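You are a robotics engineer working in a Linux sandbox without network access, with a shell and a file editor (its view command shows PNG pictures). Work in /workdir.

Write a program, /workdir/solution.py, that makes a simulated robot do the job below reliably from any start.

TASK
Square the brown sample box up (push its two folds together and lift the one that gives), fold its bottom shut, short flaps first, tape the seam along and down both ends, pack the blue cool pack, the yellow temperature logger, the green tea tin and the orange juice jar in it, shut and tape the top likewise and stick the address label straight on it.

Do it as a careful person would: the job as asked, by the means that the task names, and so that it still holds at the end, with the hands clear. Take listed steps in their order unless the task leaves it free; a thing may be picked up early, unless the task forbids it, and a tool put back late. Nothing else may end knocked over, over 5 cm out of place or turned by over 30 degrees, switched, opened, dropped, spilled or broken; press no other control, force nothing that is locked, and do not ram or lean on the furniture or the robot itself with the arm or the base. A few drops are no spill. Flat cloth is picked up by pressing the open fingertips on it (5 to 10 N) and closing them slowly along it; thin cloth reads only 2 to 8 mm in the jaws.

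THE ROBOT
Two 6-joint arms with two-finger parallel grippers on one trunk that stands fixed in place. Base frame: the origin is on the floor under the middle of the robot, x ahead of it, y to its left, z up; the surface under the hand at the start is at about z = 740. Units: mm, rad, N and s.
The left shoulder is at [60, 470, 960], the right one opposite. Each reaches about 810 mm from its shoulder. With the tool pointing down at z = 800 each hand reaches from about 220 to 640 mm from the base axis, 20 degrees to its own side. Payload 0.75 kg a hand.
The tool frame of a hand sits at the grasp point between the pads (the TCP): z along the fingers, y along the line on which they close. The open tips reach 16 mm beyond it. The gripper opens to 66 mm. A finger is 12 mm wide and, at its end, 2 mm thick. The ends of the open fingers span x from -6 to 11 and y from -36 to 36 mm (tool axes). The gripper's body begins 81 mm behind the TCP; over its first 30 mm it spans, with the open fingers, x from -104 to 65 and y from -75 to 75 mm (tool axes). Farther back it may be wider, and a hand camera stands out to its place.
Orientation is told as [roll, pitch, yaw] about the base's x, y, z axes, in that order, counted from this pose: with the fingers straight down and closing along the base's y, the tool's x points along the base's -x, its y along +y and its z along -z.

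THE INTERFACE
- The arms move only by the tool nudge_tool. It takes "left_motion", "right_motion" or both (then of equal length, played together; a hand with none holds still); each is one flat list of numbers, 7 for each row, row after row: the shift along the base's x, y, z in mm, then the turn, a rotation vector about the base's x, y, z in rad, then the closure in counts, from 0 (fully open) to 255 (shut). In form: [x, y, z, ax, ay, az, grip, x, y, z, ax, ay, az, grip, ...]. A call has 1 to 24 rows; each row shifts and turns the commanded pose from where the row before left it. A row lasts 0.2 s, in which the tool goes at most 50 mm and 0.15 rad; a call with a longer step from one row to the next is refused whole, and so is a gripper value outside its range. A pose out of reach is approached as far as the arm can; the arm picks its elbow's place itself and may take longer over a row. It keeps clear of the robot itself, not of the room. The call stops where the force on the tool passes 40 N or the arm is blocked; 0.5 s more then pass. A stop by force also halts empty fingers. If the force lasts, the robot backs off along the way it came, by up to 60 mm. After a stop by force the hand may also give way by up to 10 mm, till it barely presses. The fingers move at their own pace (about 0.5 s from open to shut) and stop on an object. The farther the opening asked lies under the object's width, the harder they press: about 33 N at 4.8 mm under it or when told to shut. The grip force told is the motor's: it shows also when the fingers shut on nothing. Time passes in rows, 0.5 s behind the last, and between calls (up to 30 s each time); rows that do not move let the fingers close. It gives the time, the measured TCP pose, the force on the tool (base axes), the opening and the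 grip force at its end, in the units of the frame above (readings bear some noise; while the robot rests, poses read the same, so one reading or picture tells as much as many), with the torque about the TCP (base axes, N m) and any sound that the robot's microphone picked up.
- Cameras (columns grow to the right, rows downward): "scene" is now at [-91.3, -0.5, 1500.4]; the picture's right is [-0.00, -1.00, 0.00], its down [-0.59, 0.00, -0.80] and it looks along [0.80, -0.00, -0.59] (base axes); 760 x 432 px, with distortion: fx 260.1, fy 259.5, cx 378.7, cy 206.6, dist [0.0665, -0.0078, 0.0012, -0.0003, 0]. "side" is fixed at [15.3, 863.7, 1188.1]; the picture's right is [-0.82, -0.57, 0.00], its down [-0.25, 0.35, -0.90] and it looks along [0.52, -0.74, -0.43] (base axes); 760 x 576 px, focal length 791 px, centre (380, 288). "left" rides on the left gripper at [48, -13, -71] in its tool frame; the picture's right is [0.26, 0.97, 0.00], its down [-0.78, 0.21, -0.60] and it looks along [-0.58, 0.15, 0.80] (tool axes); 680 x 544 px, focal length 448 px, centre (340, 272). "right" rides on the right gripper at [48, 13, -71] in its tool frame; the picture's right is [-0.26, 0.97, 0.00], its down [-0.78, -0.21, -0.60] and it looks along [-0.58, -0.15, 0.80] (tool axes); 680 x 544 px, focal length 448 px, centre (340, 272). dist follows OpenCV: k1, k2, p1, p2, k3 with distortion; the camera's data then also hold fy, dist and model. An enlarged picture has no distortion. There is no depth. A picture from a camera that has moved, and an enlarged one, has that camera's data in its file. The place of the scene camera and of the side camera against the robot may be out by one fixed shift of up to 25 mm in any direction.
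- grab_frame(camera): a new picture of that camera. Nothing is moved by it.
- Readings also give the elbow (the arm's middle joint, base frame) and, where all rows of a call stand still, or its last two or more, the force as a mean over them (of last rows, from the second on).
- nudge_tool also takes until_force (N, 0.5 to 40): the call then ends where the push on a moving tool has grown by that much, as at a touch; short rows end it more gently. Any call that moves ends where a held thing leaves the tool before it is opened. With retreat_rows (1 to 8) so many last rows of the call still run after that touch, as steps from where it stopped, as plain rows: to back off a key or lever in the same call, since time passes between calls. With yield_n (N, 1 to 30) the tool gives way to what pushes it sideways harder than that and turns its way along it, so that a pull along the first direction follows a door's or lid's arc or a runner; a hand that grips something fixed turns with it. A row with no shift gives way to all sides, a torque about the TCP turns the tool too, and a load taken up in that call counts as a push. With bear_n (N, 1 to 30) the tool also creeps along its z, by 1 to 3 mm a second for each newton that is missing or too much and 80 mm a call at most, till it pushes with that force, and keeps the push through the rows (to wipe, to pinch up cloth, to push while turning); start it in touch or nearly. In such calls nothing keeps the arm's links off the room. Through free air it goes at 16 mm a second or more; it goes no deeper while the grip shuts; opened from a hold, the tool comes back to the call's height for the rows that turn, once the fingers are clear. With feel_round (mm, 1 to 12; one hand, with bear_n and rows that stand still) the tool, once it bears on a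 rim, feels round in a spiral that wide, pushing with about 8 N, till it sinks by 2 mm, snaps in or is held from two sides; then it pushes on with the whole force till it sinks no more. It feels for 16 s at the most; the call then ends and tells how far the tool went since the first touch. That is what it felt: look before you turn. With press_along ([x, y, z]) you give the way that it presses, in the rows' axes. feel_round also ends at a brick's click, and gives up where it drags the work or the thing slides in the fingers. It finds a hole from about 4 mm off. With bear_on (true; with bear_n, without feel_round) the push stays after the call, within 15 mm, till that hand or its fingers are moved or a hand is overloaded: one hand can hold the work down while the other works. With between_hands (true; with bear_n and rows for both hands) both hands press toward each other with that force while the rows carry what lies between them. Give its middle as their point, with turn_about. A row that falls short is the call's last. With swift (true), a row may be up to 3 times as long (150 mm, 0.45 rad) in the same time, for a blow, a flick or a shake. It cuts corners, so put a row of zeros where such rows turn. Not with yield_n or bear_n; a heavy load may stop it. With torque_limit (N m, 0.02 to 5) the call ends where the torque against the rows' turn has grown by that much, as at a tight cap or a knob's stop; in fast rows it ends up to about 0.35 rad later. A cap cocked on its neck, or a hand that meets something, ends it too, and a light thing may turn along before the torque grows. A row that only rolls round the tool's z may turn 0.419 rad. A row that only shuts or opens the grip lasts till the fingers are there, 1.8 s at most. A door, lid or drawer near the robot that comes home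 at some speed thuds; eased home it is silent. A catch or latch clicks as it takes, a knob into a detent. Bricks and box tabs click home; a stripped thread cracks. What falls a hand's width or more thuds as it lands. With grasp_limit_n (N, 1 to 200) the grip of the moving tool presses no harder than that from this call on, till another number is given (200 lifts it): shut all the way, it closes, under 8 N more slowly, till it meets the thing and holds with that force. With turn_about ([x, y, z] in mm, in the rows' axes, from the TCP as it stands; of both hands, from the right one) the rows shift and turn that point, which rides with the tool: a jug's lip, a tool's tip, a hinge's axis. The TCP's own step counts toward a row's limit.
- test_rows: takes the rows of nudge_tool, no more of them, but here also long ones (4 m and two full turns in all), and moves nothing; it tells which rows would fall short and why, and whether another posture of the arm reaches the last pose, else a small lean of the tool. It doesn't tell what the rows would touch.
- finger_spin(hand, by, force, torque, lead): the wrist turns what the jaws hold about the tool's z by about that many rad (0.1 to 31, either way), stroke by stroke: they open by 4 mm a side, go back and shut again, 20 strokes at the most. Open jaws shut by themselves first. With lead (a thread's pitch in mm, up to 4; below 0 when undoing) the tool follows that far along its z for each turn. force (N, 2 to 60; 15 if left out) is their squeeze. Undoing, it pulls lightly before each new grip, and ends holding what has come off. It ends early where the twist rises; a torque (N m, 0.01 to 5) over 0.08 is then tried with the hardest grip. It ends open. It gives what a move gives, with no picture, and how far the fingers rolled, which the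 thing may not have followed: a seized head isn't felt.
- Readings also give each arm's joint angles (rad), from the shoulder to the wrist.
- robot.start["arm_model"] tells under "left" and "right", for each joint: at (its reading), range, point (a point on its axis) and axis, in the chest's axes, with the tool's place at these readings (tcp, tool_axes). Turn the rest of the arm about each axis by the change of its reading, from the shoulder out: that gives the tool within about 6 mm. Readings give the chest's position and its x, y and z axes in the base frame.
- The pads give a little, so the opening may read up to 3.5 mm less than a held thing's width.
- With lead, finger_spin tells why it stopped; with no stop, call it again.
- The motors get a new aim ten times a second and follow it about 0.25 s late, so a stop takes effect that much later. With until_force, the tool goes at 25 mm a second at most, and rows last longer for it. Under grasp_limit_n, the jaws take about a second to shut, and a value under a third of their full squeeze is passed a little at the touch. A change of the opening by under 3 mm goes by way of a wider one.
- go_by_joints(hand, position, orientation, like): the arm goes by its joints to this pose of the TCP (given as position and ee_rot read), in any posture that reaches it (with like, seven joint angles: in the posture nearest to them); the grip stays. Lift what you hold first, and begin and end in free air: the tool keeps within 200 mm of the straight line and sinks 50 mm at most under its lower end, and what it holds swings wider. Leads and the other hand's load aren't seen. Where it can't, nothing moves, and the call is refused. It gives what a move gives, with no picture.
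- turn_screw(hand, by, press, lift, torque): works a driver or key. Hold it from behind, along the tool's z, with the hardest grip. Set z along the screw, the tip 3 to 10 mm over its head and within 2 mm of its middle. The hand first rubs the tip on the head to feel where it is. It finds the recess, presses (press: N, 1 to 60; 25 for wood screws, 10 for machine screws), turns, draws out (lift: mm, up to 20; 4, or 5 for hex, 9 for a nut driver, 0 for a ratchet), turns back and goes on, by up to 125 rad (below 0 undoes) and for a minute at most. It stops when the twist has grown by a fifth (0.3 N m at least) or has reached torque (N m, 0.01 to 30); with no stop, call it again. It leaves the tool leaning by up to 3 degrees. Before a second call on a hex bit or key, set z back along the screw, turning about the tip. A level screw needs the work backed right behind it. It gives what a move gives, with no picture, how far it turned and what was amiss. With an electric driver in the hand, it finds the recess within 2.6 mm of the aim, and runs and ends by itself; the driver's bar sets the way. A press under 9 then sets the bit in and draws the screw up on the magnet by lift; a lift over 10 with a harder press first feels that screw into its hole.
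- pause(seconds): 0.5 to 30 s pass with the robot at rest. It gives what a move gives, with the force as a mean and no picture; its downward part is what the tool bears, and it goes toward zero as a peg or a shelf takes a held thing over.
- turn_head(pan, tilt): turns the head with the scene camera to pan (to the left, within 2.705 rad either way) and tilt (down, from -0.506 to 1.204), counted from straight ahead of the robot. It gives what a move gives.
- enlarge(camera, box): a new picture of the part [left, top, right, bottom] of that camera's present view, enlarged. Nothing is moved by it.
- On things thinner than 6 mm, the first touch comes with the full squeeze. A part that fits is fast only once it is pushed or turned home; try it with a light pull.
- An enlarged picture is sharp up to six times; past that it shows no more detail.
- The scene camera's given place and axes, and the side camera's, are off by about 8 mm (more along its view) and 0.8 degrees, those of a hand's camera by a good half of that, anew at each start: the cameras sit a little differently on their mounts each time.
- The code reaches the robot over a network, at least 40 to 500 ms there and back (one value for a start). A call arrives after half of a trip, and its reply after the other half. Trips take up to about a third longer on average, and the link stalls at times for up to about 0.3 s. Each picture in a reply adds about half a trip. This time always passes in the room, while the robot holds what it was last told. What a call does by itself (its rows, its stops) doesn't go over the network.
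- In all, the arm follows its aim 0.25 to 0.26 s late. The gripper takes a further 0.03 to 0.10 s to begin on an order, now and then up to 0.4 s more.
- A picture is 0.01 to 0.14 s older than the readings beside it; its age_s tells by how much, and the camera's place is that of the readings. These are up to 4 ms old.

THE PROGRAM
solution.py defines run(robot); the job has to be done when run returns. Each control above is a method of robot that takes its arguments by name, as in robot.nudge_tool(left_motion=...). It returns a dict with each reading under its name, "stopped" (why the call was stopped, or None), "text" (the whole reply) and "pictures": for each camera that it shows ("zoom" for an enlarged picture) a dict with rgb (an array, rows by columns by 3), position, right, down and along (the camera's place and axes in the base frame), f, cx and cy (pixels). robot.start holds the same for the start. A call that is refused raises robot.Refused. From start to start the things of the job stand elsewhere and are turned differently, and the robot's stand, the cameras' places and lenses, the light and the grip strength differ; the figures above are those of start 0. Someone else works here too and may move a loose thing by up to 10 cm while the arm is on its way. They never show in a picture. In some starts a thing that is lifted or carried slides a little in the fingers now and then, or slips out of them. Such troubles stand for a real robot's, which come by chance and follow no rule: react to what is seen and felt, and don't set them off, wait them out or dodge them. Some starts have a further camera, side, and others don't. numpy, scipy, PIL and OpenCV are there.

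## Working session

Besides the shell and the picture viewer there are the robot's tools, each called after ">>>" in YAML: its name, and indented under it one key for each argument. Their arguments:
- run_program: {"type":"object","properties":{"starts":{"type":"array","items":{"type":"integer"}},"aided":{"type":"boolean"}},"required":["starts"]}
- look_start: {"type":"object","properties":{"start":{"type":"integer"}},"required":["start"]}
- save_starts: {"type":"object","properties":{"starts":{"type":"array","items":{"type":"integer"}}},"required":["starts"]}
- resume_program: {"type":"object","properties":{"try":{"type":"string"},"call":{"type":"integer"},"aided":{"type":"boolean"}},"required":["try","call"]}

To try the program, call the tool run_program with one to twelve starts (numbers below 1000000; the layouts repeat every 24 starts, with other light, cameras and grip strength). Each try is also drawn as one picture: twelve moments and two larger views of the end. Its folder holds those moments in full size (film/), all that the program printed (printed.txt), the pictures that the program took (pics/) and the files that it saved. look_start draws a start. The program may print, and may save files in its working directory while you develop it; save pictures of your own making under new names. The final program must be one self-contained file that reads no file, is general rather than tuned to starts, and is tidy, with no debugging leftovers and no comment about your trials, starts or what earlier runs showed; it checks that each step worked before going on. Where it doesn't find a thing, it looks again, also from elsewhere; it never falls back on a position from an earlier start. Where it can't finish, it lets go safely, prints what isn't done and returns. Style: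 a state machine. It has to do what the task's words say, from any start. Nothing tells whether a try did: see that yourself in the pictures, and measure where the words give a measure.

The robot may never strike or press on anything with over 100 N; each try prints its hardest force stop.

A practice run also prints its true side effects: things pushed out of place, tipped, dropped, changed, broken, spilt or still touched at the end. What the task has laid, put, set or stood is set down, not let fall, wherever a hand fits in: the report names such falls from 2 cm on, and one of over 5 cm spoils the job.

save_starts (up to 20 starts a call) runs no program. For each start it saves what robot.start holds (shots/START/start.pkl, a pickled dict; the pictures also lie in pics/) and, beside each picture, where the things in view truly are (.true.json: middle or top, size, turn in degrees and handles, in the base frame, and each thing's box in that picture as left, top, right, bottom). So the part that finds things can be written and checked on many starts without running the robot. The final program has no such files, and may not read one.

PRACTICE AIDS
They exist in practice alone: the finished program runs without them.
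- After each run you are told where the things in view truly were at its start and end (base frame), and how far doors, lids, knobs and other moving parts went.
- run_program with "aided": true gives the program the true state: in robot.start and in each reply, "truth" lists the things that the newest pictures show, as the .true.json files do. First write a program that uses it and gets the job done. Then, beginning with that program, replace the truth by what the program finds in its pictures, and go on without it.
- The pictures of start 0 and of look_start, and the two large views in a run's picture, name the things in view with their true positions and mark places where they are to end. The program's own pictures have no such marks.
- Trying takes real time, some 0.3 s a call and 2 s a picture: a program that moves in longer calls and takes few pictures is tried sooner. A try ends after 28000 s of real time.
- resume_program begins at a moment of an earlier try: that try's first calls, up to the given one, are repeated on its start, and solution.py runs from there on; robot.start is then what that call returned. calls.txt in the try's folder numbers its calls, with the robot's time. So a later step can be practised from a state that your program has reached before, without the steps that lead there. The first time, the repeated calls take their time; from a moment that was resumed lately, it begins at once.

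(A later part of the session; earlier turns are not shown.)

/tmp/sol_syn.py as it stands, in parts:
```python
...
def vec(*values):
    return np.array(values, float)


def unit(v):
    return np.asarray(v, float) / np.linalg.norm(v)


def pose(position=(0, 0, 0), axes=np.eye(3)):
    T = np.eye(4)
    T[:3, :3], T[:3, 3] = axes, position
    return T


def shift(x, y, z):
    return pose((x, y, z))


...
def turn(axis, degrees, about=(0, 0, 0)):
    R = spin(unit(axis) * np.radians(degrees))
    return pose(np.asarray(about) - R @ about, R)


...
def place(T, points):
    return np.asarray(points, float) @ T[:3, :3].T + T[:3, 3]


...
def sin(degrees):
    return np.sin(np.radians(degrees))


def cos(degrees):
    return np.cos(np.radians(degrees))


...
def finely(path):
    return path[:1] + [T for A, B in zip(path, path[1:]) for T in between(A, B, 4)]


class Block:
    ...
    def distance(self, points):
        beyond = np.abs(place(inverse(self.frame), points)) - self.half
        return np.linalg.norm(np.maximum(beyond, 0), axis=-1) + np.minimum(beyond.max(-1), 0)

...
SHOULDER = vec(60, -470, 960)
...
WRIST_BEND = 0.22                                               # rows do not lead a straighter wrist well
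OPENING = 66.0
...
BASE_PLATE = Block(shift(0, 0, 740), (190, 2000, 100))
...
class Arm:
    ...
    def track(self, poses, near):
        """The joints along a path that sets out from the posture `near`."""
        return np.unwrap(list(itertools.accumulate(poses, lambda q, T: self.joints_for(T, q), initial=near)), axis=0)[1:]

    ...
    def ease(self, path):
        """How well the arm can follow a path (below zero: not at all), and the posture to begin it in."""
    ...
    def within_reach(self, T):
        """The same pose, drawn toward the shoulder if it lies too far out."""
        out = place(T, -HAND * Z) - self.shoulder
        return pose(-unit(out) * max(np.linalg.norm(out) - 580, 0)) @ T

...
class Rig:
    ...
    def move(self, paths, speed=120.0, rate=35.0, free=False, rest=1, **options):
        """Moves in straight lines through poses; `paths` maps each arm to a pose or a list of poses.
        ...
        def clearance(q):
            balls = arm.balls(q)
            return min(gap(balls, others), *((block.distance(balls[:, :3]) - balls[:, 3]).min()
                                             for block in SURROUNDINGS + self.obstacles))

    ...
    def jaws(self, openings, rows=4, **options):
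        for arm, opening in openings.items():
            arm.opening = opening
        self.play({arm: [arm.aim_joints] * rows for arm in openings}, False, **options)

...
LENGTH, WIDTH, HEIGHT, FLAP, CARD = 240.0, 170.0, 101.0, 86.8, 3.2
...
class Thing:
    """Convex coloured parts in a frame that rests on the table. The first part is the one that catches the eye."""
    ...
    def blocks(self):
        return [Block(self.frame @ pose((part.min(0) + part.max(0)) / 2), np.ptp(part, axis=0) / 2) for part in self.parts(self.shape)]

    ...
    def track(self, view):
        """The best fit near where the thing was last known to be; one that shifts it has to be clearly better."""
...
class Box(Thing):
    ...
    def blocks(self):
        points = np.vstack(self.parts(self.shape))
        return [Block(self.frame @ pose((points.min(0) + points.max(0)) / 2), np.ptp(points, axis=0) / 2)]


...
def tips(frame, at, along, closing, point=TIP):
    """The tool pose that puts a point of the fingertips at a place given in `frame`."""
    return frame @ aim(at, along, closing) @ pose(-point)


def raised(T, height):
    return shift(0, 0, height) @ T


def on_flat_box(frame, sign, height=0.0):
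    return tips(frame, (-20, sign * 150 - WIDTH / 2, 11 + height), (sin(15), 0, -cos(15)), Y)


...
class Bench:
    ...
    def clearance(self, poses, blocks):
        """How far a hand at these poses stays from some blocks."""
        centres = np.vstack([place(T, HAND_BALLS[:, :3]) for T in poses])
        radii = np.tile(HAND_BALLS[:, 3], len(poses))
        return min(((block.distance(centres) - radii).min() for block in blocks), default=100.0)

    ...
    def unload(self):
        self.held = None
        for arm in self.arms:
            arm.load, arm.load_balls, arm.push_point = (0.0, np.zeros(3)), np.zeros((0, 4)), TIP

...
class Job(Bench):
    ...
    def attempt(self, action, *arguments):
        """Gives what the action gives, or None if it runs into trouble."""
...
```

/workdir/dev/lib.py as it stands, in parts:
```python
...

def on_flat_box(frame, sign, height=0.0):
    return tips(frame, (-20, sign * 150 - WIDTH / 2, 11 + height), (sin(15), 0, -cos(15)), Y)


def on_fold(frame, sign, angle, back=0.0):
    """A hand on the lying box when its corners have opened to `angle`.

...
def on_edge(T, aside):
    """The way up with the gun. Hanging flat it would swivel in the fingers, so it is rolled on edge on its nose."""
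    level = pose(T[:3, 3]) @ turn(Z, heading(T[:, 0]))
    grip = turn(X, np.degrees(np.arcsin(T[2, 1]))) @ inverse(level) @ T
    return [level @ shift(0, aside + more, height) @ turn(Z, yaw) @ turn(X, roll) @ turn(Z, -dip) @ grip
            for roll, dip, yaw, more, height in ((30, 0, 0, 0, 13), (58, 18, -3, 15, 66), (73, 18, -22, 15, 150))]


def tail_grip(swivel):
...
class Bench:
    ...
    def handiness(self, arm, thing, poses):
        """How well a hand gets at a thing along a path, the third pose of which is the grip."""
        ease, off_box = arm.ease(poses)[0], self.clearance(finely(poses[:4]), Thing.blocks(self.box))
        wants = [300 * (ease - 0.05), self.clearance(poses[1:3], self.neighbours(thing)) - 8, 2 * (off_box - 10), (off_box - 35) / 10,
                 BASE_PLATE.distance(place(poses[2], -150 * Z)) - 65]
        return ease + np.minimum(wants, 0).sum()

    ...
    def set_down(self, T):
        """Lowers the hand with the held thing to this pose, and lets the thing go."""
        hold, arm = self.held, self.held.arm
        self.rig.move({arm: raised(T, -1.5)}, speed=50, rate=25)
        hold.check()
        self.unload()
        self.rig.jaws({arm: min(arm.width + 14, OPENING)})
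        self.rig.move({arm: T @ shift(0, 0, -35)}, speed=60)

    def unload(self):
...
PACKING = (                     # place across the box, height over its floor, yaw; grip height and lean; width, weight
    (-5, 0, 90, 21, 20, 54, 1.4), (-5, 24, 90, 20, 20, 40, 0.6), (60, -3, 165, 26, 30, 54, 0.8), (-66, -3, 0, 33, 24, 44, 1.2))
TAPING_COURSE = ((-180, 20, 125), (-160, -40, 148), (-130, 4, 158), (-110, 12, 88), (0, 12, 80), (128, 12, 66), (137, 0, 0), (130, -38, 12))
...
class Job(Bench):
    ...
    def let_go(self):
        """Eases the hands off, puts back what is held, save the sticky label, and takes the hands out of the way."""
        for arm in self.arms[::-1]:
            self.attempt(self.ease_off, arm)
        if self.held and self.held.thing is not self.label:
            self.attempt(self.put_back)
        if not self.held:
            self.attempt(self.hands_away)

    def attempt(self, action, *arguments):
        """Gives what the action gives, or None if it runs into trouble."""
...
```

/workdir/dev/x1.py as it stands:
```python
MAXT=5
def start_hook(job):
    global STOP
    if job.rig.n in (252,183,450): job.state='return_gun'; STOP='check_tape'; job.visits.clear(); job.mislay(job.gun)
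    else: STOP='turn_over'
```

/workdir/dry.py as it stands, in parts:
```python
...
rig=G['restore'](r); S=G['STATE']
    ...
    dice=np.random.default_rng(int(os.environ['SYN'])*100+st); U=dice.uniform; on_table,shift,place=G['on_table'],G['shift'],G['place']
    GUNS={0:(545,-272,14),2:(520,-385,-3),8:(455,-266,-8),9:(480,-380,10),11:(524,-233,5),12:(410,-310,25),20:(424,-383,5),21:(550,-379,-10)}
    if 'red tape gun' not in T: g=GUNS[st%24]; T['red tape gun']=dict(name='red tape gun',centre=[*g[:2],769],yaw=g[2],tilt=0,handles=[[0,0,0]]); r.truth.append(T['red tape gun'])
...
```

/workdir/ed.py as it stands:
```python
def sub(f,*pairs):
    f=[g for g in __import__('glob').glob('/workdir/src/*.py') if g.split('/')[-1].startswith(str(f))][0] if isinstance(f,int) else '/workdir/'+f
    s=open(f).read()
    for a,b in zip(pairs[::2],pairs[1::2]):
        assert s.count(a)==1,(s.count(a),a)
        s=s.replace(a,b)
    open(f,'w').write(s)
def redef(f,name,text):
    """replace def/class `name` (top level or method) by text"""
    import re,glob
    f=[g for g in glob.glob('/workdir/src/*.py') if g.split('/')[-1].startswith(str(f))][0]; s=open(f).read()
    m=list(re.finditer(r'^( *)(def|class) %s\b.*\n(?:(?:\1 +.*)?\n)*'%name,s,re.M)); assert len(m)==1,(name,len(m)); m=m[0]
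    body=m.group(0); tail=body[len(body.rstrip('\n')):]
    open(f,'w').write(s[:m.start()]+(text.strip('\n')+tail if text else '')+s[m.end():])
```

```bash
cd /workdir && pkill -f drysyn; pkill xargs; python3 - <<'E'
from ed import *
sub(60,'''        """Lowers the hand with the held thing to this pose, and lets the thing go."""
        hold, arm = self.held, self.held.arm
        self.rig.move({arm: raised(T, -1.5)}, speed=50, rate=25)
''','''        """Lowers the hand to this pose, or till the held thing touches down just short of it, and lets the thing go."""
        hold, arm = self.held, self.held.arm
        try:
            self.rig.move({arm: raised(T, -1.5)}, speed=50, rate=25)
        except Trouble:
            if np.linalg.norm((arm.now - T)[:3, 3]) > 22:
                raise
''')
sub(60,'''        self.unload()
        self.rig.jaws({arm: OPENING})
''','''        self.unload()
        self.rig.jaws({arm: OPENING})
        self.rig.move({arm: arm.within_reach(raised(arm.goal, 170))}, speed=70)
''')
sub(60,'''            self.attempt(self.put_back)
        if not self.held:
''','''            self.attempt(self.put_back)
        if self.held and self.held.thing in self.goods:
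            self.attempt(self.lay_down)
        if not self.held:
''')
sub(60,"(-5, 0, 90, 21, 20, 54, 1.4), (-5, 24, 90, 20, 20, 40, 0.6)","(-5, 0, 90, 23, 20, 54, 1.4), (-5, 24, 90, 23, 20, 40, 0.6)")
E
sed -i 's/0:(545,-272,14),2:(520,-385,-3)/0:(616,-206,15),2:(482,-374,-8)/; s/9:(480,-380,10)/9:(511,-348,-11)/; s/395,590/395,630/' dry.py; cut -c1-260 /tmp/syn1.txt | grep -v "parcel is done" | head; ./b dev/job.py;  nohup ./drysyn 1 2 3 4 > /tmp/syn1.txt 2>&1 &
cd /workdir; ./pk 082 | cut -c1-170 | head -14
```

```text
082_start1200 286:pack(-7,-2,19 y-1 t0) 310:logger(-5,1,41 y0 t0) 333:logger(-7,3,41 y0 t0) 333:tin(58,-2,24 y44 t0) 377:jar(-63,-0,34 y0 t0)
082_start1201 288:pack(-6,-3,19 y1 t0) 337:logger(-4,-3,41 y1 t0) 361:logger(-9,-2,41 y-3 t0) 361:tin(58,0,24 y-23 t0) 388:jar(-63,-3,34 y1 t0)
082_start1202 283:pack(-6,1,19 y0 t0) 309:logger(-7,-1,41 y0 t0) 332:logger(-9,1,41 y0 t0) 332:tin(58,0,24 y-5 t0) 377:jar(-63,-3,34 y0 t0)
082_start1204 288:pack(-6,-0,19 y0 t0) 318:logger(-5,-1,41 y1 t0) 343:logger(-11,-1,41 y-2 t0) 343:tin(58,1,24 y-17 t0) 387:jar(-63,2,34 y0 t0)
082_start1205 279:pack(-7,1,19 y0 t0) 306:logger(-7,5,41 y1 t0) 331:logger(-10,1,41 y-2 t0) 331:tin(58,0,24 y-24 t0) 355:jar(-63,-1,34 y0 t0)
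082_start1207 289:pack(-6,-1,19 y0 t0) 313:logger(-6,-1,41 y0 t0) 337:tin(58,1,24 y4 t0) 364:logger(-9,-0,41 y0 t0) 364:jar(-63,-3,34 y0 t0)
082_start1209 287:pack(-6,1,19 y0 t0) 310:logger(-6,-1,41 y1 t0) 334:logger(-9,2,41 y0 t0) 334:tin(58,1,24 y6 t0) 374:pack(-4,3,19 y-1 t0) 374:logger(-7,4,41 y-1 t0) 420:
082_start1210 291:pack(-8,-1,19 y0 t0) 313:logger(-6,-4,41 y0 t0) 341:logger(-9,-3,41 y-4 t0) 341:tin(58,-1,24 y-11 t0) 364:jar(-63,-2,34 y0 t0)
082_start1215 290:pack(-6,-0,19 y0 t0) 320:logger(-6,1,41 y0 t0) 343:logger(-9,3,41 y-1 t0) 343:tin(58,1,24 y23 t0) 367:jar(-63,3,34 y0 t0)
082_start1217 332:pack(-6,-2,19 y0 t0) 365:logger(-6,-1,41 y0 t0) 388:tin(58,2,24 y21 t0) 415:jar(-63,2,34 y0 t0)
082_start1222 309:pack(-8,-0,19 y0 t0) 334:logger(-7,-0,41 y1 t0) 410:logger(-10,2,41 y-1 t0) 410:tin(58,-1,23 y-8 t0) 454:jar(-63,1,34 y0 t0)
082_start1223 284:pack(-6,-2,19 y1 t0) 314:logger(-4,-3,41 y0 t0) 341:tin(58,0,24 y7 t0) 370:jar(-63,3,34 y0 t0)
```

```bash
cd /workdir && echo "STOP='fold_short_flaps'" > dev/x1.py && ./b dev/job.py dev/x1.py
```

```text
(no output)
```

>>> resume_program:
  try: "082_start1222"
  call: 334
  aided: true

```text
start 1222: the program ran to its end; ended at 889 s after 127 calls; force stops 0; side effects: none; picture: runs/083_start1222/film.png
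truly, at the start (base frame, mm): brown sample box middle [351.0, 118.0, 742.0], turned -76.0 degrees; blue cool pack middle [614.0, 90.0, 752.0], turned -85.0 degrees; brown sample box inside top [308.0, 108.0, 828.0], turned -76.0 degrees; yellow temperature logger middle [424.0, 437.0, 750.0], turned 12.0 degrees; green tea tin middle [374.0, 322.0, 760.0], turned -105.0 degrees; orange juice jar middle [296.0, 336.0, 770.0], turned 8.0 degrees; address label middle [454.0, -511.0, 815.0], turned -70.0 degrees; brown sample box back wall middle [391.0, -47.0, 752.0], turned to 178.0 degrees (shut 90.0, open 0.0); brown sample box back bottom flap middle [300.0, -69.0, 752.0], turned to 0.0 degrees (shut 90.0, open 0.0); brown sample box back top flap middle [483.0, -25.0, 752.0], turned to 0.0 degrees (shut 90.0, open 0.0); brown sample box front bottom flap middle [260.0, 96.0, 742.0], turned to 0.0 degrees (shut 90.0, open 0.0); brown sample box left wall middle [343.0, 152.0, 749.0], turned to 2.0 degrees (shut 90.0, open 0.0); brown sample box left bottom flap middle [256.0, 131.0, 749.0], turned to 0.0 degrees (shut 90.0, open 0.0); red tape gun middle [472.0, -248.0, 769.0], turned 21.0 degrees; brown sample box left top flap middle [430.0, 173.0, 749.0], turned to 0.0 degrees (shut 90.0, open 0.0); brown sample box front top flap middle [443.0, 140.0, 742.0], turned to 0.0 degrees (shut 90.0, open 0.0)
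truly, at the end (base frame, mm): brown sample box middle [461.0, 32.0, 792.0], turned -94.0 degrees; blue cool pack middle [366.0, 40.0, 759.0], turned -95.0 degrees; brown sample box inside top [375.0, 38.0, 748.0], turned -94.0 degrees; yellow temperature logger middle [367.0, 40.0, 781.0], turned -94.0 degrees; green tea tin middle [433.0, 34.0, 764.0], turned 25.0 degrees; orange juice jar middle [312.0, 44.0, 774.0], turned -94.0 degrees; address label middle [454.0, -511.0, 815.0], turned -70.0 degrees; brown sample box left top flap middle [383.0, 160.0, 882.0], turned to 1.4 degrees (shut 90.0, open 0.0); brown sample box back top flap middle [266.0, 49.0, 880.0], turned to -31.6 degrees (shut 90.0, open 0.0); brown sample box front top flap middle [483.0, 31.0, 880.0], turned to -30.6 degrees (shut 90.0, open 0.0); brown sample box right top flap middle [366.0, -82.0, 882.0], turned to -0.0 degrees (shut 90.0, open 0.0); brown sample box left wall middle [384.0, 161.0, 792.0], turned to 91.0 degrees (shut 90.0, open 0.0); brown sample box back wall middle [288.0, 48.0, 792.0], turned to 89.0 degrees (shut 90.0, open 0.0); brown sample box left bottom flap middle [380.0, 118.0, 745.0], turned to 89.7 degrees (shut 90.0, open 0.0); brown sample box right wall middle [366.0, -82.0, 792.0], turned to 91.0 degrees (shut 90.0, open 0.0); brown sample box back bottom flap middle [331.0, 45.0, 742.0], turned to 90.0 degrees (shut 90.0, open 0.0)
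truly, parts that move: brown sample box back wall turns from 90 (shut) to 0 (open) degrees: 178 at the start, 45 to 178 on the way, 89 at the end; brown sample box back bottom flap turns from 90 (shut) to 0 (open) degrees: 0 at the start, 0 to 90.3 on the way, 90 at the end; brown sample box back top flap turns from 90 (shut) to 0 (open) degrees: 0 at the start, -70.8 to 2.6 on the way, -31.6 at the end; brown sample box front bottom flap turns from 90 (shut) to 0 (open) degrees: 0 at the start, 0 to 90.3 on the way, 90 at the end; brown sample box left wall turns from 90 (shut) to 0 (open) degrees: 2 at the start, 2 to 135 on the way, 91 at the end; brown sample box left bottom flap turns from 90 (shut) to 0 (open) degrees: 0 at the start, 0 to 158.9 on the way, 89.7 at the end; brown sample box left top flap turns from 90 (shut) to 0 (open) degrees: 0 at the start, 0 to 1.4 on the way, 1.4 at the end; brown sample box front top flap turns from 90 (shut) to 0 (open) degrees: 0 at the start, -70.1 to 2.8 on the way, -30.6 at the end
356 Trouble in pack: the tea tin does not go down into the box
373 Trouble in check_packed: the tea tin is not in the box
ended in fold_short_flaps top call 461
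real 152 cpu 6
```

```bash
cd /workdir; sleep 420; wc -l /tmp/syn1.txt; grep -v "parcel is done" /tmp/syn1.txt | cut -c1-420 | head -20
```

```text
96 /tmp/syn1.txt
1/19 jumps 0 L [495,215,10] [349,-193,-11] [381,-442,7] [565,545,69] [374,608,124] [426,444,32] [545,433,-16] q2=0.20 at 0/13 approach/_fip/finds_in_place/swing/swing [495. 215. 10.] 7 Trouble in make_room: the right arm does not reach EXC too many troubles ended in make_room lying call 10 dry ok 10 calls 10 s
3/14 jumps 0 L [373,228,34] [440,-188,-2] [340,-353,30] [510,600,39] [513,500,-143] [365,552,-69] [338,448,-71] q2=0.20 at 0/13 approach/_fip/finds_in_place/swing/swing [373. 228. 34.] 7 Trouble in make_room: the right arm does not reach EXC too many troubles ended in make_room lying call 10 dry ok 10 calls 10 s
```

```bash
cd /workdir && python3 - <<'E'
import re,collections
R=collections.defaultdict(list); Q=collections.defaultdict(list)
for l in open('/tmp/syn1.txt'):
    k=l.split()[0]
    for m in re.finditer(r'ROOM ([a-z ]+) (-?\d+) (-?\d+)',l):
        if min(int(m[2])-10,int(m[3]))<-3: R[m[1]].append(f'{k}:{m[2]},{m[3]}')
    for m in re.finditer(r'([lr] \w+ \w \w+) ([\d.]+);',l):
        if float(m[2])>11.2: Q[m[1]].append(f'{k}:{m[2]}')
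    if int(l.split()[2])>0: R['jumps'].append(k+':'+l.split()[2])
for D in R,Q:
    for k,v in D.items(): print(k,len(v),' '.join(v[:22]))
E
```

```text
jumps 13 1/14:5 2/9:4 2/10:2 2/11:2 2/14:2 2/16:1 2/19:2 3/4:1 4/0:1 4/14:4 4/19:1 4/20:1 4/21:1
tape gun 19 1/18:89,-10 1/18:88,-5 1/20:158,-14 1/20:154,-12 2/10:144,-16 2/10:145,-11 2/11:26,-26 2/11:47,-26 2/20:151,-8 3/2:154,-24 3/2:138,-24 3/20:140,-18 3/20:134,-13 3/23:90,-12 3/23:93,-7 4/11:59,-6 4/20:140,-5 4/20:133,-4 4/21:212,-7
r take_gun b far 2 1/0:11.6 3/15:11.3
r take_gun t far 2 1/0:11.7 3/15:11.3
r tape t far 1 1/11:11.5
```

```bash
cd /workdir && ./b dev/job.py; export OMP_NUM_THREADS=1; for k in 1/14 2/9 2/10 2/11 2/14 2/16 2/19 3/4 4/0 4/14 4/19 4/20 4/21; do echo ${k%/*} ${k#*/}; done | xargs -P2 -L1 sh -c 'SYN=$0 ./dry.py $1 | grep JUMP | head -2 | sed "s#^JUMP#$0/$1#" | tr -s " " | cut -c1-130'
```

```text
1/14 pack left [ 0.1 0.1 2.7 2.3 -0.1 -2.1] [ 0.1 0.1 2.7 1.7 -0.1 -1.6]
1/14 pack left [ 0.1 0.1 2.7 1.7 -0.1 -1.6] [ 0.1 0.2 2.7 1. -0.1 -0.9]
2/9 pack left [ 0.2 0.2 2.6 -2.1 -0.1 2. ] [ 0.2 0.2 2.6 -1.5 -0.1 1.3]
2/9 pack left [ 0.2 0.2 2.6 -1.5 -0.1 1.3] [ 0.2 0.2 2.6 -0.9 -0.1 0.8]
2/10 pack left [ 0.4 0.2 2.7 2.3 0.1 -2.6] [ 0.4 0.1 2.7 1.6 0.1 -1.9]
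2/10 pack left [ 0.4 0.1 2.7 1.6 0.1 -1.9] [ 0.4 0. 2.7 0.9 0.1 -1.2]
2/14 fold_long_flaps right [ 0.9 0.2 2.3 0.1 -0.4 -1.2] [ 0.8 0.2 2.2 -0.3 -0.4 -0.9]
2/16 pack left [ 0.2 0.3 2.5 1.1 0.1 -1.2] [ 0.2 0.2 2.5 0.6 0.1 -0.7]
2/19 pack left [ 0.2 0.2 2.6 -2. 0.1 2.3] [ 0.2 0.1 2.6 -1.3 0.1 1.6]
2/19 pack left [ 0.2 0.1 2.6 -1.3 0.1 1.6] [ 0.2 0.1 2.6 -0.8 0.2 1.1]
4/14 pack left [ 0.1 0.2 2.6 -1.8 0.1 2.2] [ 0.1 0.1 2.6 -1.3 0.2 1.7]
4/20 pack left [ 0.8 0.3 2.5 1.7 0.1 -2. ] [ 0.8 0.2 2.5 1.2 0.1 -1.5]
4/21 pack left [ 0.5 0.3 2.5 1.1 0.1 -1.2] [ 0.5 0.2 2.5 0.5 0.1 -0.7]
```

```bash
cd /workdir && grep -H "room \(cool\|temp\)" runs/08[012]_*/notes.txt | awk '$NF<0.14' | sed 's#runs/##; s#/notes.txt: *M##; s/_start/_/' | cut -c1-90
```

```text
080_135 313 room temperature logger box 178 others 150 ease 0.05
080_145 288 room temperature logger box 257 others 58 ease 0.07
080_145 313 room temperature logger box 258 others 58 ease 0.08
080_147 289 room temperature logger box 222 others 14 ease 0.08
080_150 254 room cool pack box 155 others 37 ease 0.10
080_150 278 room cool pack box 143 others 34 ease 0.11
080_150 313 room temperature logger box 165 others 60 ease 0.08
080_154 263 room cool pack box 91 others 66 ease 0.08
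081_155 293 room temperature logger box 190 others 132 ease 0.13
081_159 399 room temperature logger box 180 others 150 ease 0.05
081_165 269 room cool pack box 147 others 46 ease 0.04
082_1201 289 room temperature logger box 259 others 56 ease 0.07
082_1201 315 room temperature logger box 261 others 56 ease 0.09
082_1210 266 room cool pack box 91 others 66 ease 0.08
082_1215 296 room temperature logger box 180 others 150 ease 0.05
082_1222 310 room temperature logger box 214 others 21 ease 0.07
```

```bash
cd /workdir && python3 - <<'E'
from ed import *
redef(55,'on_flat_box','''def on_flat_box(frame, sign, height=0.0):
    """Fingertips on the flat box. Far from its shoulder the hand leans more."""
    at = vec(-20, sign * 150 - WIDTH / 2, 11 + height)
    lean = np.interp(np.linalg.norm((place(frame, at) - SHOULDER * (1, -sign, 1))[:2]), (585, 670), (15, 45))
    return tips(frame, at, (sin(lean), 0, -cos(lean)), Y)
''')
sub(55,'''    """The way up with the gun. Hanging flat it would swivel in the fingers, so it is rolled on edge on its nose."""
''','''    """The way up with the gun. Hanging flat it would swivel in the fingers, so it is rolled on edge on its nose.

    From far out it is drawn nearer before the shoulder has to bear all of it.
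    """
    inward = (SHOULDER - T[:3, 3]) * (1, 1, 0)
    nearer = unit(inward) * max(np.linalg.norm(inward) - 515, 0)
''')
sub(55,'''    return [level @ shift(0, aside + more, height) @ turn(Z, yaw) @ turn(X, roll) @ turn(Z, -dip) @ grip
            for roll, dip, yaw, more, height in ((30, 0, 0, 0, 13), (58, 18, -3, 15, 66), (73, 18, -22, 15, 150))]''','''    return [pose(share * nearer) @ level @ shift(0, aside + more, height) @ turn(Z, yaw) @ turn(X, roll) @ turn(Z, -dip) @ grip
            for share, roll, dip, yaw, more, height in ((0.3, 30, 0, 0, 0, 13), (0.9, 58, 18, -3, 15, 66), (1, 73, 18, -22, 15, 150))]''')
sub(60,'''        ease, off_box = arm.ease(poses)[0], self.clearance(finely(poses[:4]), Thing.blocks(self.box))
''','''        (ease, q), off_box = arm.ease(poses), self.clearance(finely(poses[:4]), Thing.blocks(self.box))
        bend = np.abs(arm.track(finely(poses), q)[:, 4]).min() if thing in self.goods else WRIST_BEND
''')
sub(60,'''                 BASE_PLATE.distance(place(poses[2], -150 * Z)) - 65]''','''                 BASE_PLATE.distance(place(poses[2], -150 * Z)) - 65, 130 * (bend - WRIST_BEND)]''')
E
./b dev/job.py; nohup ./drysyn 1 2 3 4 5 6 > /tmp/syn1.txt 2>&1 &
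cd /workdir; sleep 2; cat > dev/x1.py <<'E'
def start_hook(job):
    global STOP
    STOP={'pack':'check_packed','take_gun':'check_tape'}[job.state]
E
./b dev/job.py dev/x1.py; grep "== take_gun" runs/082_start1200/notes.txt
```

```text
== take_gun bottom call 144 t 297 cpu 14
== take_gun top call 430 t 866 cpu 27
```

>>> resume_program:
  try: "082_start1201"
  call: 288
  aided: true

```text
start 1201: the program ran to its end; ended at 651 s after 19 calls; force stops 0; side effects: none; picture: runs/084_start1201/film.png
truly, at the start (base frame, mm): brown sample box middle [295.0, 137.0, 742.0], turned -67.0 degrees; blue cool pack middle [476.0, 340.0, 752.0], turned -173.0 degrees; brown sample box inside top [254.0, 120.0, 828.0], turned -67.0 degrees; yellow temperature logger middle [332.0, 525.0, 750.0], turned -150.0 degrees; green tea tin middle [317.0, 358.0, 760.0], turned -131.0 degrees; orange juice jar middle [442.0, 497.0, 770.0], turned 161.0 degrees; address label middle [440.0, -403.0, 815.0], turned -92.0 degrees; brown sample box back wall middle [360.0, -20.0, 752.0], turned to 178.0 degrees (shut 90.0, open 0.0); brown sample box back top flap middle [447.0, 16.0, 752.0], turned to 0.0 degrees (shut 90.0, open 0.0); brown sample box back bottom flap middle [273.0, -56.0, 752.0], turned to 0.0 degrees (shut 90.0, open 0.0); brown sample box right top flap middle [457.0, -18.0, 745.0], turned to -0.0 degrees (shut 90.0, open 0.0); brown sample box left wall middle [281.0, 169.0, 749.0], turned to 2.0 degrees (shut 90.0, open 0.0); brown sample box front top flap middle [382.0, 173.0, 742.0], turned to 0.0 degrees (shut 90.0, open 0.0); brown sample box front bottom flap middle [208.0, 101.0, 742.0], turned to 0.0 degrees (shut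 90.0, open 0.0); brown sample box left top flap middle [364.0, 204.0, 749.0], turned to 0.0 degrees (shut 90.0, open 0.0); brown sample box left bottom flap middle [198.0, 135.0, 749.0], turned to 0.0 degrees (shut 90.0, open 0.0)
truly, at the end (base frame, mm): brown sample box middle [444.0, 25.0, 792.0], turned -92.0 degrees; blue cool pack middle [351.0, 25.0, 759.0], turned 89.0 degrees; brown sample box inside top [357.0, 28.0, 748.0], turned -92.0 degrees; yellow temperature logger middle [353.0, 26.0, 781.0], turned -90.0 degrees; green tea tin middle [317.0, 358.0, 760.0], turned -131.0 degrees; orange juice jar middle [442.0, 497.0, 770.0], turned 161.0 degrees; address label middle [440.0, -403.0, 815.0], turned -92.0 degrees; brown sample box left top flap middle [361.0, 150.0, 882.0], turned to 0.0 degrees (shut 90.0, open 0.0); brown sample box back top flap middle [245.0, 31.0, 878.0], turned to -35.6 degrees (shut 90.0, open 0.0); brown sample box front top flap middle [469.0, 25.0, 878.0], turned to -35.2 degrees (shut 90.0, open 0.0); brown sample box left wall middle [361.0, 150.0, 792.0], turned to 89.7 degrees (shut 90.0, open 0.0); brown sample box right top flap middle [354.0, -94.0, 882.0], turned to -0.0 degrees (shut 90.0, open 0.0); brown sample box back wall middle [270.0, 30.0, 792.0], turned to 90.3 degrees (shut 90.0, open 0.0); brown sample box left bottom flap middle [360.0, 106.0, 746.0], turned to 89.8 degrees (shut 90.0, open 0.0); brown sample box back bottom flap middle [313.0, 29.0, 742.0], turned to 90.0 degrees (shut 90.0, open 0.0); brown sample box front bottom flap middle [401.0, 27.0, 742.0], turned to 90.1 degrees (shut 90.0, open 0.0)
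truly, parts that move: brown sample box back wall turns from 90 (shut) to 0 (open) degrees: 178 at the start, 45 to 178 on the way, 90.3 at the end; brown sample box back top flap turns from 90 (shut) to 0 (open) degrees: 0 at the start, -72 to 2.7 on the way, -35.6 at the end; brown sample box back bottom flap turns from 90 (shut) to 0 (open) degrees: 0 at the start, 0 to 90.4 on the way, 90 at the end; brown sample box right top flap turns from 90 (shut) to 0 (open) degrees: -0 at the start, -0 to -0 on the way, -0 at the end; brown sample box left wall turns from 90 (shut) to 0 (open) degrees: 2 at the start, 2 to 135 on the way, 89.7 at the end; brown sample box front top flap turns from 90 (shut) to 0 (open) degrees: 0 at the start, -70.9 to 3.1 on the way, -35.2 at the end; brown sample box front bottom flap turns from 90 (shut) to 0 (open) degrees: 0 at the start, -0.9 to 90.4 on the way, 90.1 at the end; brown sample box left top flap turns from 90 (shut) to 0 (open) degrees: 0 at the start, 0 to 0 on the way, 0 at the end
ended in check_packed top call 307
real 24 cpu 3
```

```bash
cd /workdir && cut -c1-120 runs/084_start1201/notes.txt | head -8; ./lg 084_1201 290 300 | cut -c1-105
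```

```text
== pack top call 288 t 612 cpu 2
  289 see temperature logger q 1.00  [330.1 525.6] 30.8  true off [ 4.3 -0.9 10. ] yaw -1.0 tilt 0
  M 289 room temperature logger box 316 others 20 ease 0.03
  291 see temperature logger q 0.99  [333.3 528.1] 30.6  true off [ 0.3 -1.4 10. ] yaw -0.8 tilt 0
  M 293 shows temperature logger 0.84 true off [ 0.3 -1.4 10. ] yaw -0.8 tilt 0
  298 see box q 0.88  [358.2  29.1] -0.7 [ 89.7 -28.7 -35.8  -0.4   0.5] br[86.  -1.5 -0.5] ba[-88.    2.1  -0.5] le[  2
290 618 l tip [364.9 546.6 833.6] off [-0.4 -0.  -1.9] r[ 0.1 -0.1 -0. ] F[0.5 0.  2.1] w66 q4 1.22 | r t
292 621 l tip [342.7 534.7 783.1] off [-0.8  0.5 -1.1] r[-0.1 -0.3  0.2] F[1.6 1.  2.6] w66 q4 1.03 | r t
294 623 l tip [331.8 527.  746. ] off [ 0.  -0.2 -0.5] r[-0.1  0.2 -0.3] F[2.  0.  3.2] w66 q4 0.90 | r t
295 626 l tip [330.9 526.3 745.6] off [-0.9 -1.  -1. ] r[-0.2  0.3 -0.3] F[0.4 1.1 4.8] w39 q4 0.90 | r t
296 628 l tip [332.5 527.7 857.6] off [0.7 0.4 1. ] r[ 0.4 -0.   0.2] F[-0.4  0.3 -4.8] w39 q4 1.24 | r t
297 633 l tip [355.8  93.9 949.2] off [ 2.5 -2.1  1.4] r[-0.4 -0.4 -0.2] F[ 0.2 -0.3  2.5] w39 q4 1.04 | 
299 636 l tip [352.8  27.  852.1] off [-1.1  0.8  0.4] r[ 0.   0.2 -0. ] F[-0.9  1.3  2.1] w39 q4 0.86 | 
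300 638 l tip [353.6  25.6 833.8] off [ 0.4 -0.6  2.1] r[-0.   0.1  0.1] F[ 1.1 -0.8  2. ] w39 q4 0.81 | 
```

>>> resume_program:
  try: "082_start1200"
  call: 144
  aided: true

```text
start 1200: the program ran to its end; ended at 438 s after 59 calls; force stops 0; side effects: none; picture: runs/085_start1200/film.png
truly, at the start (base frame, mm): brown sample box middle [489.0, 138.0, 742.0], turned -100.0 degrees; blue cool pack middle [582.0, 355.0, 752.0], turned 25.0 degrees; brown sample box inside top [445.0, 146.0, 828.0], turned -100.0 degrees; yellow temperature logger middle [520.0, 529.0, 750.0], turned -2.0 degrees; green tea tin middle [444.0, 345.0, 760.0], turned -58.0 degrees; orange juice jar middle [375.0, 510.0, 770.0], turned 165.0 degrees; address label middle [561.0, -421.0, 815.0], turned -66.0 degrees; brown sample box back bottom flap middle [367.0, -13.0, 752.0], turned to 0.0 degrees (shut 90.0, open 0.0); brown sample box back wall middle [459.0, -29.0, 752.0], turned to 178.0 degrees (shut 90.0, open 0.0); brown sample box front bottom flap middle [396.0, 155.0, 742.0], turned to 0.0 degrees (shut 90.0, open 0.0); brown sample box back top flap middle [551.0, -45.0, 752.0], turned to 0.0 degrees (shut 90.0, open 0.0); brown sample box left bottom flap middle [406.0, 189.0, 749.0], turned to 0.0 degrees (shut 90.0, open 0.0); brown sample box left wall middle [495.0, 173.0, 749.0], turned to 2.0 degrees (shut 90.0, open 0.0); brown sample box front top flap middle [581.0, 122.0, 742.0], turned to 0.0 degrees (shut 90.0, open 0.0); brown sample box left top flap middle [583.0, 157.0, 749.0], turned to 0.0 degrees (shut 90.0, open 0.0); red tape gun middle [616.0, -206.0, 769.0], turned 15.0 degrees
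truly, at the end (base frame, mm): brown sample box middle [338.0, -104.0, 876.0], turned -37.0 degrees; blue cool pack middle [582.0, 355.0, 752.0], turned 25.0 degrees; brown sample box inside top [390.0, -35.0, 921.0], turned -37.0 degrees; yellow temperature logger middle [520.0, 529.0, 750.0], turned -2.0 degrees; green tea tin middle [444.0, 345.0, 760.0], turned -58.0 degrees; orange juice jar middle [375.0, 510.0, 770.0], turned 165.0 degrees; address label middle [561.0, -421.0, 815.0], turned -66.0 degrees; label feeder middle [585.0, -411.0, 777.0], turned -66.0 degrees
truly, parts that move: brown sample box back bottom flap turns from 90 (shut) to 0 (open) degrees: 0 at the start, 0 to 90.3 on the way, 90.3 at the end; brown sample box back wall turns from 90 (shut) to 0 (open) degrees: 178 at the start, 45 to 178 on the way, 90.4 at the end; brown sample box front bottom flap turns from 90 (shut) to 0 (open) degrees: 0 at the start, 0 to 90.3 on the way, 90.2 at the end; brown sample box back top flap turns from 90 (shut) to 0 (open) degrees: 0 at the start, -1.2 to 2.1 on the way, 2.1 at the end; brown sample box left bottom flap turns from 90 (shut) to 0 (open) degrees: 0 at the start, 0 to 158.7 on the way, 90 at the end; brown sample box left wall turns from 90 (shut) to 0 (open) degrees: 2 at the start, 2 to 135 on the way, 89.6 at the end; brown sample box front top flap turns from 90 (shut) to 0 (open) degrees: 0 at the start, 0 to 3 on the way, 0.5 at the end; brown sample box left top flap turns from 90 (shut) to 0 (open) degrees: 0 at the start, 0 to 0 on the way, -0 at the end
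ended in check_tape bottom call 203 TQ r take_gun b far 11.3;
real 119 cpu 5
```

```bash
cd /workdir; grep "see tape\|held" runs/085_start1200/notes.txt | cut -c1-130; ./gp 085_1200 150 156 | cut -c1-120; wc -l /tmp/syn1.txt; grep -v "parcel is done" /tmp/syn1.txt | cut -c1-420 | head; awk '$3>0{printf "%s:%s ",$1,$3}' /tmp/syn1.txt
```

```text
  145 see tape gun q 0.87  [ 578.6 -227.9] 15.4 [0.] no truth
  150 see tape gun q 0.87  [ 578.3 -227.7] 15.5 [0.] true off [-0.3 -0.8  0. ] [ 0.1 -0.6  0. ] tilt 0
  158 held tape gun q 1.00 [2.  0.6 3.3 0.  5.9 0. ] w 21.9 true off [-0.2 -0.7  2. ] [ 0.1 -0.1  4.1] tilt 103
  202 see tape gun q 0.85  [ 578.7 -228.8] 17.1 [0.] no truth
151 grip [ 3. 72.] pitch -3 yaw -1 tilt 0 read [-402.  -91. -131.] true [-394.  -96. -181.] w 50.1 
153 grip [ 2. 32.] pitch -2 yaw -1 tilt 0 read [-392.  -95. -173.] true [-394.  -96. -181.] w 50.1 
154 grip [ 3. 28.] pitch 1 yaw 0 tilt 14 read [-394.  -96. -171.] true [-395.  -98. -163.] w 22.0 
155 grip [ 1. 25.] pitch -6 yaw 0 tilt 75 read [-347.   -8.  -93.] true [-342.  -22.  -98.] w 21.9 
156 grip [ 1. 25.] pitch -6 yaw 0 tilt 75 read [-347.   -8.  -94.] true [-342.  -22.  -99.] w 21.9 
101 /tmp/syn1.txt
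1/3:1 1/14:1 1/19:2 2/5:1 2/14:1 3/8:1 3/14:1 4/6:1 4/14:2 
```

```bash
cd /workdir && ./b dev/job.py && cp -r src src_086
```

```text
(no output)
```

>>> run_program:
  starts: [2403,2406,2408,2411,2412,2413,2414,2416,2418,2419,2420,2421]
  aided: true

```text
start 2403: the program ran to its end; ended at 1031 s after 542 calls; force stops 0; side effects: none; picture: runs/086_start2403/film.png
truly, at the start (base frame, mm): brown sample box middle [415.0, 170.0, 742.0], turned -90.0 degrees; blue cool pack middle [585.0, 454.0, 752.0], turned 176.0 degrees; brown sample box inside top [370.0, 170.0, 828.0], turned -90.0 degrees; yellow temperature logger middle [416.0, 466.0, 750.0], turned -163.0 degrees; green tea tin middle [301.0, 328.0, 760.0], turned 100.0 degrees; orange juice jar middle [407.0, 358.0, 770.0], turned 14.0 degrees; address label middle [410.0, -390.0, 815.0], turned -90.0 degrees; brown sample box back bottom flap middle [321.0, 0.0, 752.0], turned to 0.0 degrees (shut 90.0, open 0.0); brown sample box back wall middle [415.0, 0.0, 752.0], turned to 178.0 degrees (shut 90.0, open 0.0); brown sample box back top flap middle [509.0, 0.0, 752.0], turned to 0.0 degrees (shut 90.0, open 0.0); brown sample box front bottom flap middle [321.0, 170.0, 742.0], turned to 0.0 degrees (shut 90.0, open 0.0); brown sample box left bottom flap middle [325.0, 205.0, 749.0], turned to 0.0 degrees (shut 90.0, open 0.0); brown sample box left wall middle [415.0, 205.0, 749.0], turned to 2.0 degrees (shut 90.0, open 0.0); red tape gun middle [424.0, -233.0, 769.0], turned 5.0 degrees; brown sample box front top flap middle [509.0, 170.0, 742.0], turned to 0.0 degrees (shut 90.0, open 0.0); brown sample box left top flap middle [505.0, 205.0, 749.0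], turned to 0.0 degrees (shut 90.0, open 0.0)
truly, at the end (base frame, mm): brown sample box middle [449.0, 88.0, 792.0], turned -44.0 degrees; blue cool pack middle [385.0, 22.0, 759.0], turned 136.0 degrees; brown sample box inside top [389.0, 25.0, 748.0], turned -44.0 degrees; yellow temperature logger middle [383.0, 18.0, 781.0], turned 134.0 degrees; green tea tin middle [429.0, 67.0, 763.0], turned -98.0 degrees; orange juice jar middle [346.0, -21.0, 774.0], turned 137.0 degrees; address label middle [357.0, -9.0, 845.0], turned -133.0 degrees; label feeder middle [436.0, -390.0, 777.0], turned -90.0 degrees; red tape gun middle [423.0, -233.0, 769.0], turned 4.0 degrees
truly, parts that move: brown sample box back bottom flap turns from 90 (shut) to 0 (open) degrees: 0 at the start, 0 to 90.3 on the way, 90 at the end; brown sample box back wall turns from 90 (shut) to 0 (open) degrees: 178 at the start, 45 to 178 on the way, 90.1 at the end; brown sample box back top flap turns from 90 (shut) to 0 (open) degrees: 0 at the start, -71.1 to 90.4 on the way, 90.3 at the end; brown sample box front bottom flap turns from 90 (shut) to 0 (open) degrees: 0 at the start, 0 to 90.4 on the way, 90 at the end; brown sample box left bottom flap turns from 90 (shut) to 0 (open) degrees: 0 at the start, 0 to 159.1 on the way, 89.7 at the end; brown sample box left wall turns from 90 (shut) to 0 (open) degrees: 2 at the start, 2 to 135 on the way, 89.9 at the end; brown sample box front top flap turns from 90 (shut) to 0 (open) degrees: 0 at the start, -71.9 to 90.3 on the way, 90.2 at the end; brown sample box left top flap turns from 90 (shut) to 0 (open) degrees: 0 at the start, 0 to 159.2 on the way, 90 at the end
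hang q 0.86 b 75 askew 0.1
label q 1.0 [-1.  -1.8  0.6]
The parcel is done.
ended in done top call 542 TQ r square_up l far 10.3; r tape b near 10.4; r tape t far 11.4;
real 845 cpu 39

start 2406: the program ran to its end; ended at 1000 s after 543 calls; force stops 0; side effects: none; picture: runs/086_start2406/film.png
truly, at the start (base frame, mm): brown sample box middle [459.0, 48.0, 742.0], turned -82.0 degrees; blue cool pack middle [454.0, 355.0, 752.0], turned -19.0 degrees; brown sample box inside top [415.0, 41.0, 828.0], turned -82.0 degrees; yellow temperature logger middle [681.0, 257.0, 750.0], turned -97.0 degrees; green tea tin middle [332.0, 302.0, 760.0], turned 48.0 degrees; orange juice jar middle [561.0, 248.0, 770.0], turned 8.0 degrees; address label middle [420.0, -567.0, 815.0], turned -94.0 degrees; brown sample box back bottom flap middle [391.0, -134.0, 752.0], turned to 0.0 degrees (shut 90.0, open 0.0); brown sample box front bottom flap middle [366.0, 34.0, 742.0], turned to 0.0 degrees (shut 90.0, open 0.0); brown sample box left wall middle [454.0, 83.0, 749.0], turned to 2.0 degrees (shut 90.0, open 0.0); brown sample box left top flap middle [543.0, 96.0, 749.0], turned to 0.0 degrees (shut 90.0, open 0.0); brown sample box left bottom flap middle [365.0, 69.0, 749.0], turned to 0.0 degrees (shut 90.0, open 0.0); brown sample box back wall middle [484.0, -120.0, 752.0], turned to 178.0 degrees (shut 90.0, open 0.0); brown sample box front top flap middle [552.0, 62.0, 742.0], turned to 0.0 degrees (shut 90.0, open 0.0)
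truly, at the end (base frame, mm): brown sample box middle [439.0, 43.0, 792.0], turned -34.0 degrees; blue cool pack middle [389.0, -32.0, 759.0], turned -35.0 degrees; brown sample box inside top [391.0, -29.0, 748.0], turned -34.0 degrees; yellow temperature logger middle [386.0, -35.0, 781.0], turned -37.0 degrees; green tea tin middle [425.0, 18.0, 763.0], turned -120.0 degrees; orange juice jar middle [358.0, -82.0, 774.0], turned -33.0 degrees; address label middle [366.0, -67.0, 845.0], turned -123.0 degrees; label feeder middle [446.0, -569.0, 777.0], turned -94.0 degrees; red tape gun middle [525.0, -354.0, 769.0], turned 15.0 degrees
truly, parts that move: brown sample box back bottom flap turns from 90 (shut) to 0 (open) degrees: 0 at the start, 0 to 90.3 on the way, 90 at the end; brown sample box front bottom flap turns from 90 (shut) to 0 (open) degrees: 0 at the start, 0 to 90.3 on the way, 90 at the end; brown sample box left wall turns from 90 (shut) to 0 (open) degrees: 2 at the start, 2 to 135 on the way, 90.2 at the end; brown sample box left top flap turns from 90 (shut) to 0 (open) degrees: 0 at the start, 0 to 159.4 on the way, 90 at the end; brown sample box left bottom flap turns from 90 (shut) to 0 (open) degrees: 0 at the start, 0 to 159.1 on the way, 89.7 at the end; brown sample box back wall turns from 90 (shut) to 0 (open) degrees: 178 at the start, 45 to 178 on the way, 89.8 at the end; brown sample box front top flap turns from 90 (shut) to 0 (open) degrees: 0 at the start, -71.9 to 90.3 on the way, 90.2 at the end; brown sample box right bottom flap turns from 90 (shut) to 0 (open) degrees: -0 at the start, -0 to 159.1 on the way, 89.8 at the end
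hang q 0.86 b 60 askew -3.2
label q 1.0 [-0.9 -0.6  0.7]
The parcel is done.
ended in done top call 543 TQ r tape t far 10.5;
real 827 cpu 37

start 2408: the program ran to its end; ended at 1378 s after 696 calls; force stops 0; side effects: none; picture: runs/086_start2408/film.png
truly, at the start (base frame, mm): brown sample box middle [490.0, 112.0, 742.0], turned -87.0 degrees; blue cool pack middle [638.0, 383.0, 752.0], turned 141.0 degrees; brown sample box inside top [446.0, 110.0, 828.0], turned -87.0 degrees; yellow temperature logger middle [374.0, 544.0, 750.0], turned -116.0 degrees; green tea tin middle [300.0, 356.0, 760.0], turned 54.0 degrees; orange juice jar middle [521.0, 368.0, 770.0], turned 168.0 degrees; address label middle [406.0, -496.0, 815.0], turned -55.0 degrees; brown sample box back bottom flap middle [405.0, -63.0, 752.0], turned to 0.0 degrees (shut 90.0, open 0.0); brown sample box front bottom flap middle [396.0, 107.0, 742.0], turned to 0.0 degrees (shut 90.0, open 0.0); brown sample box left bottom flap middle [398.0, 142.0, 749.0], turned to 0.0 degrees (shut 90.0, open 0.0); brown sample box back wall middle [499.0, -58.0, 752.0], turned to 178.0 degrees (shut 90.0, open 0.0); brown sample box left wall middle [488.0, 147.0, 749.0], turned to 2.0 degrees (shut 90.0, open 0.0); red tape gun middle [457.0, -264.0, 769.0], turned -8.0 degrees; brown sample box back top flap middle [593.0, -53.0, 752.0], turned to 0.0 degrees (shut 90.0, open 0.0)
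truly, at the end (base frame, mm): brown sample box middle [422.0, 57.0, 792.0], turned -43.0 degrees; blue cool pack middle [359.0, -11.0, 759.0], turned 138.0 degrees; brown sample box inside top [363.0, -6.0, 748.0], turned -43.0 degrees; yellow temperature logger middle [356.0, -10.0, 781.0], turned -44.0 degrees; green tea tin middle [404.0, 35.0, 763.0], turned -120.0 degrees; orange juice jar middle [319.0, -52.0, 774.0], turned -43.0 degrees; address label middle [332.0, -37.0, 845.0], turned -134.0 degrees; label feeder middle [427.0, -481.0, 777.0], turned -55.0 degrees; red tape gun middle [458.0, -262.0, 769.0], turned -8.0 degrees
truly, parts that move: brown sample box back bottom flap turns from 90 (shut) to 0 (open) degrees: 0 at the start, 0 to 90.4 on the way, 90 at the end; brown sample box front bottom flap turns from 90 (shut) to 0 (open) degrees: 0 at the start, 0 to 90.4 on the way, 90 at the end; brown sample box left bottom flap turns from 90 (shut) to 0 (open) degrees: 0 at the start, 0 to 158.9 on the way, 89.7 at the end; brown sample box back wall turns from 90 (shut) to 0 (open) degrees: 178 at the start, 45 to 178 on the way, 89.7 at the end; brown sample box left wall turns from 90 (shut) to 0 (open) degrees: 2 at the start, 2 to 135 on the way, 90.3 at the end; brown sample box back top flap turns from 90 (shut) to 0 (open) degrees: 0 at the start, -72.2 to 90.4 on the way, 90.3 at the end; brown sample box right bottom flap turns from 90 (shut) to 0 (open) degrees: -0 at the start, -0 to 158.7 on the way, 89.7 at the end; brown sample box right wall turns from 90 (shut) to 0 (open) degrees: 2 at the start, 2 to 92.1 on the way, 90.3 at the end
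477 Trouble in check_tape: the tape has gaps
555 Trouble in check_tape: the tape has gaps
hang q 0.86 b 60 askew -1.3
label q 1.0 [-1.2  1.  -0.6]
The parcel is done.
ended in done top call 696 TQ r tape b near 10.3; r tape t far 10.6;
real 1168 cpu 45

start 2411: the program ran to its end; ended at 1233 s after 681 calls; force stops 0; side effects: none; picture: runs/086_start2411/film.png
truly, at the start (base frame, mm): brown sample box middle [515.0, 170.0, 742.0], turned -90.0 degrees; blue cool pack middle [514.0, 537.0, 752.0], turned 71.0 degrees; brown sample box inside top [470.0, 170.0, 828.0], turned -90.0 degrees; yellow temperature logger middle [685.0, 375.0, 750.0], turned 176.0 degrees; green tea tin middle [347.0, 464.0, 760.0], turned 50.0 degrees; orange juice jar middle [407.0, 548.0, 770.0], turned 35.0 degrees; address label middle [510.0, -390.0, 815.0], turned -90.0 degrees; brown sample box back bottom flap middle [421.0, 0.0, 752.0], turned to 0.0 degrees (shut 90.0, open 0.0); brown sample box back wall middle [515.0, 0.0, 752.0], turned to 178.0 degrees (shut 90.0, open 0.0); brown sample box front bottom flap middle [421.0, 170.0, 742.0], turned to 0.0 degrees (shut 90.0, open 0.0); brown sample box left bottom flap middle [425.0, 205.0, 749.0], turned to 0.0 degrees (shut 90.0, open 0.0); brown sample box left wall middle [515.0, 205.0, 749.0], turned to 2.0 degrees (shut 90.0, open 0.0); brown sample box back top flap middle [609.0, 0.0, 752.0], turned to 0.0 degrees (shut 90.0, open 0.0); red tape gun middle [524.0, -233.0, 769.0], turned 5.0 degrees
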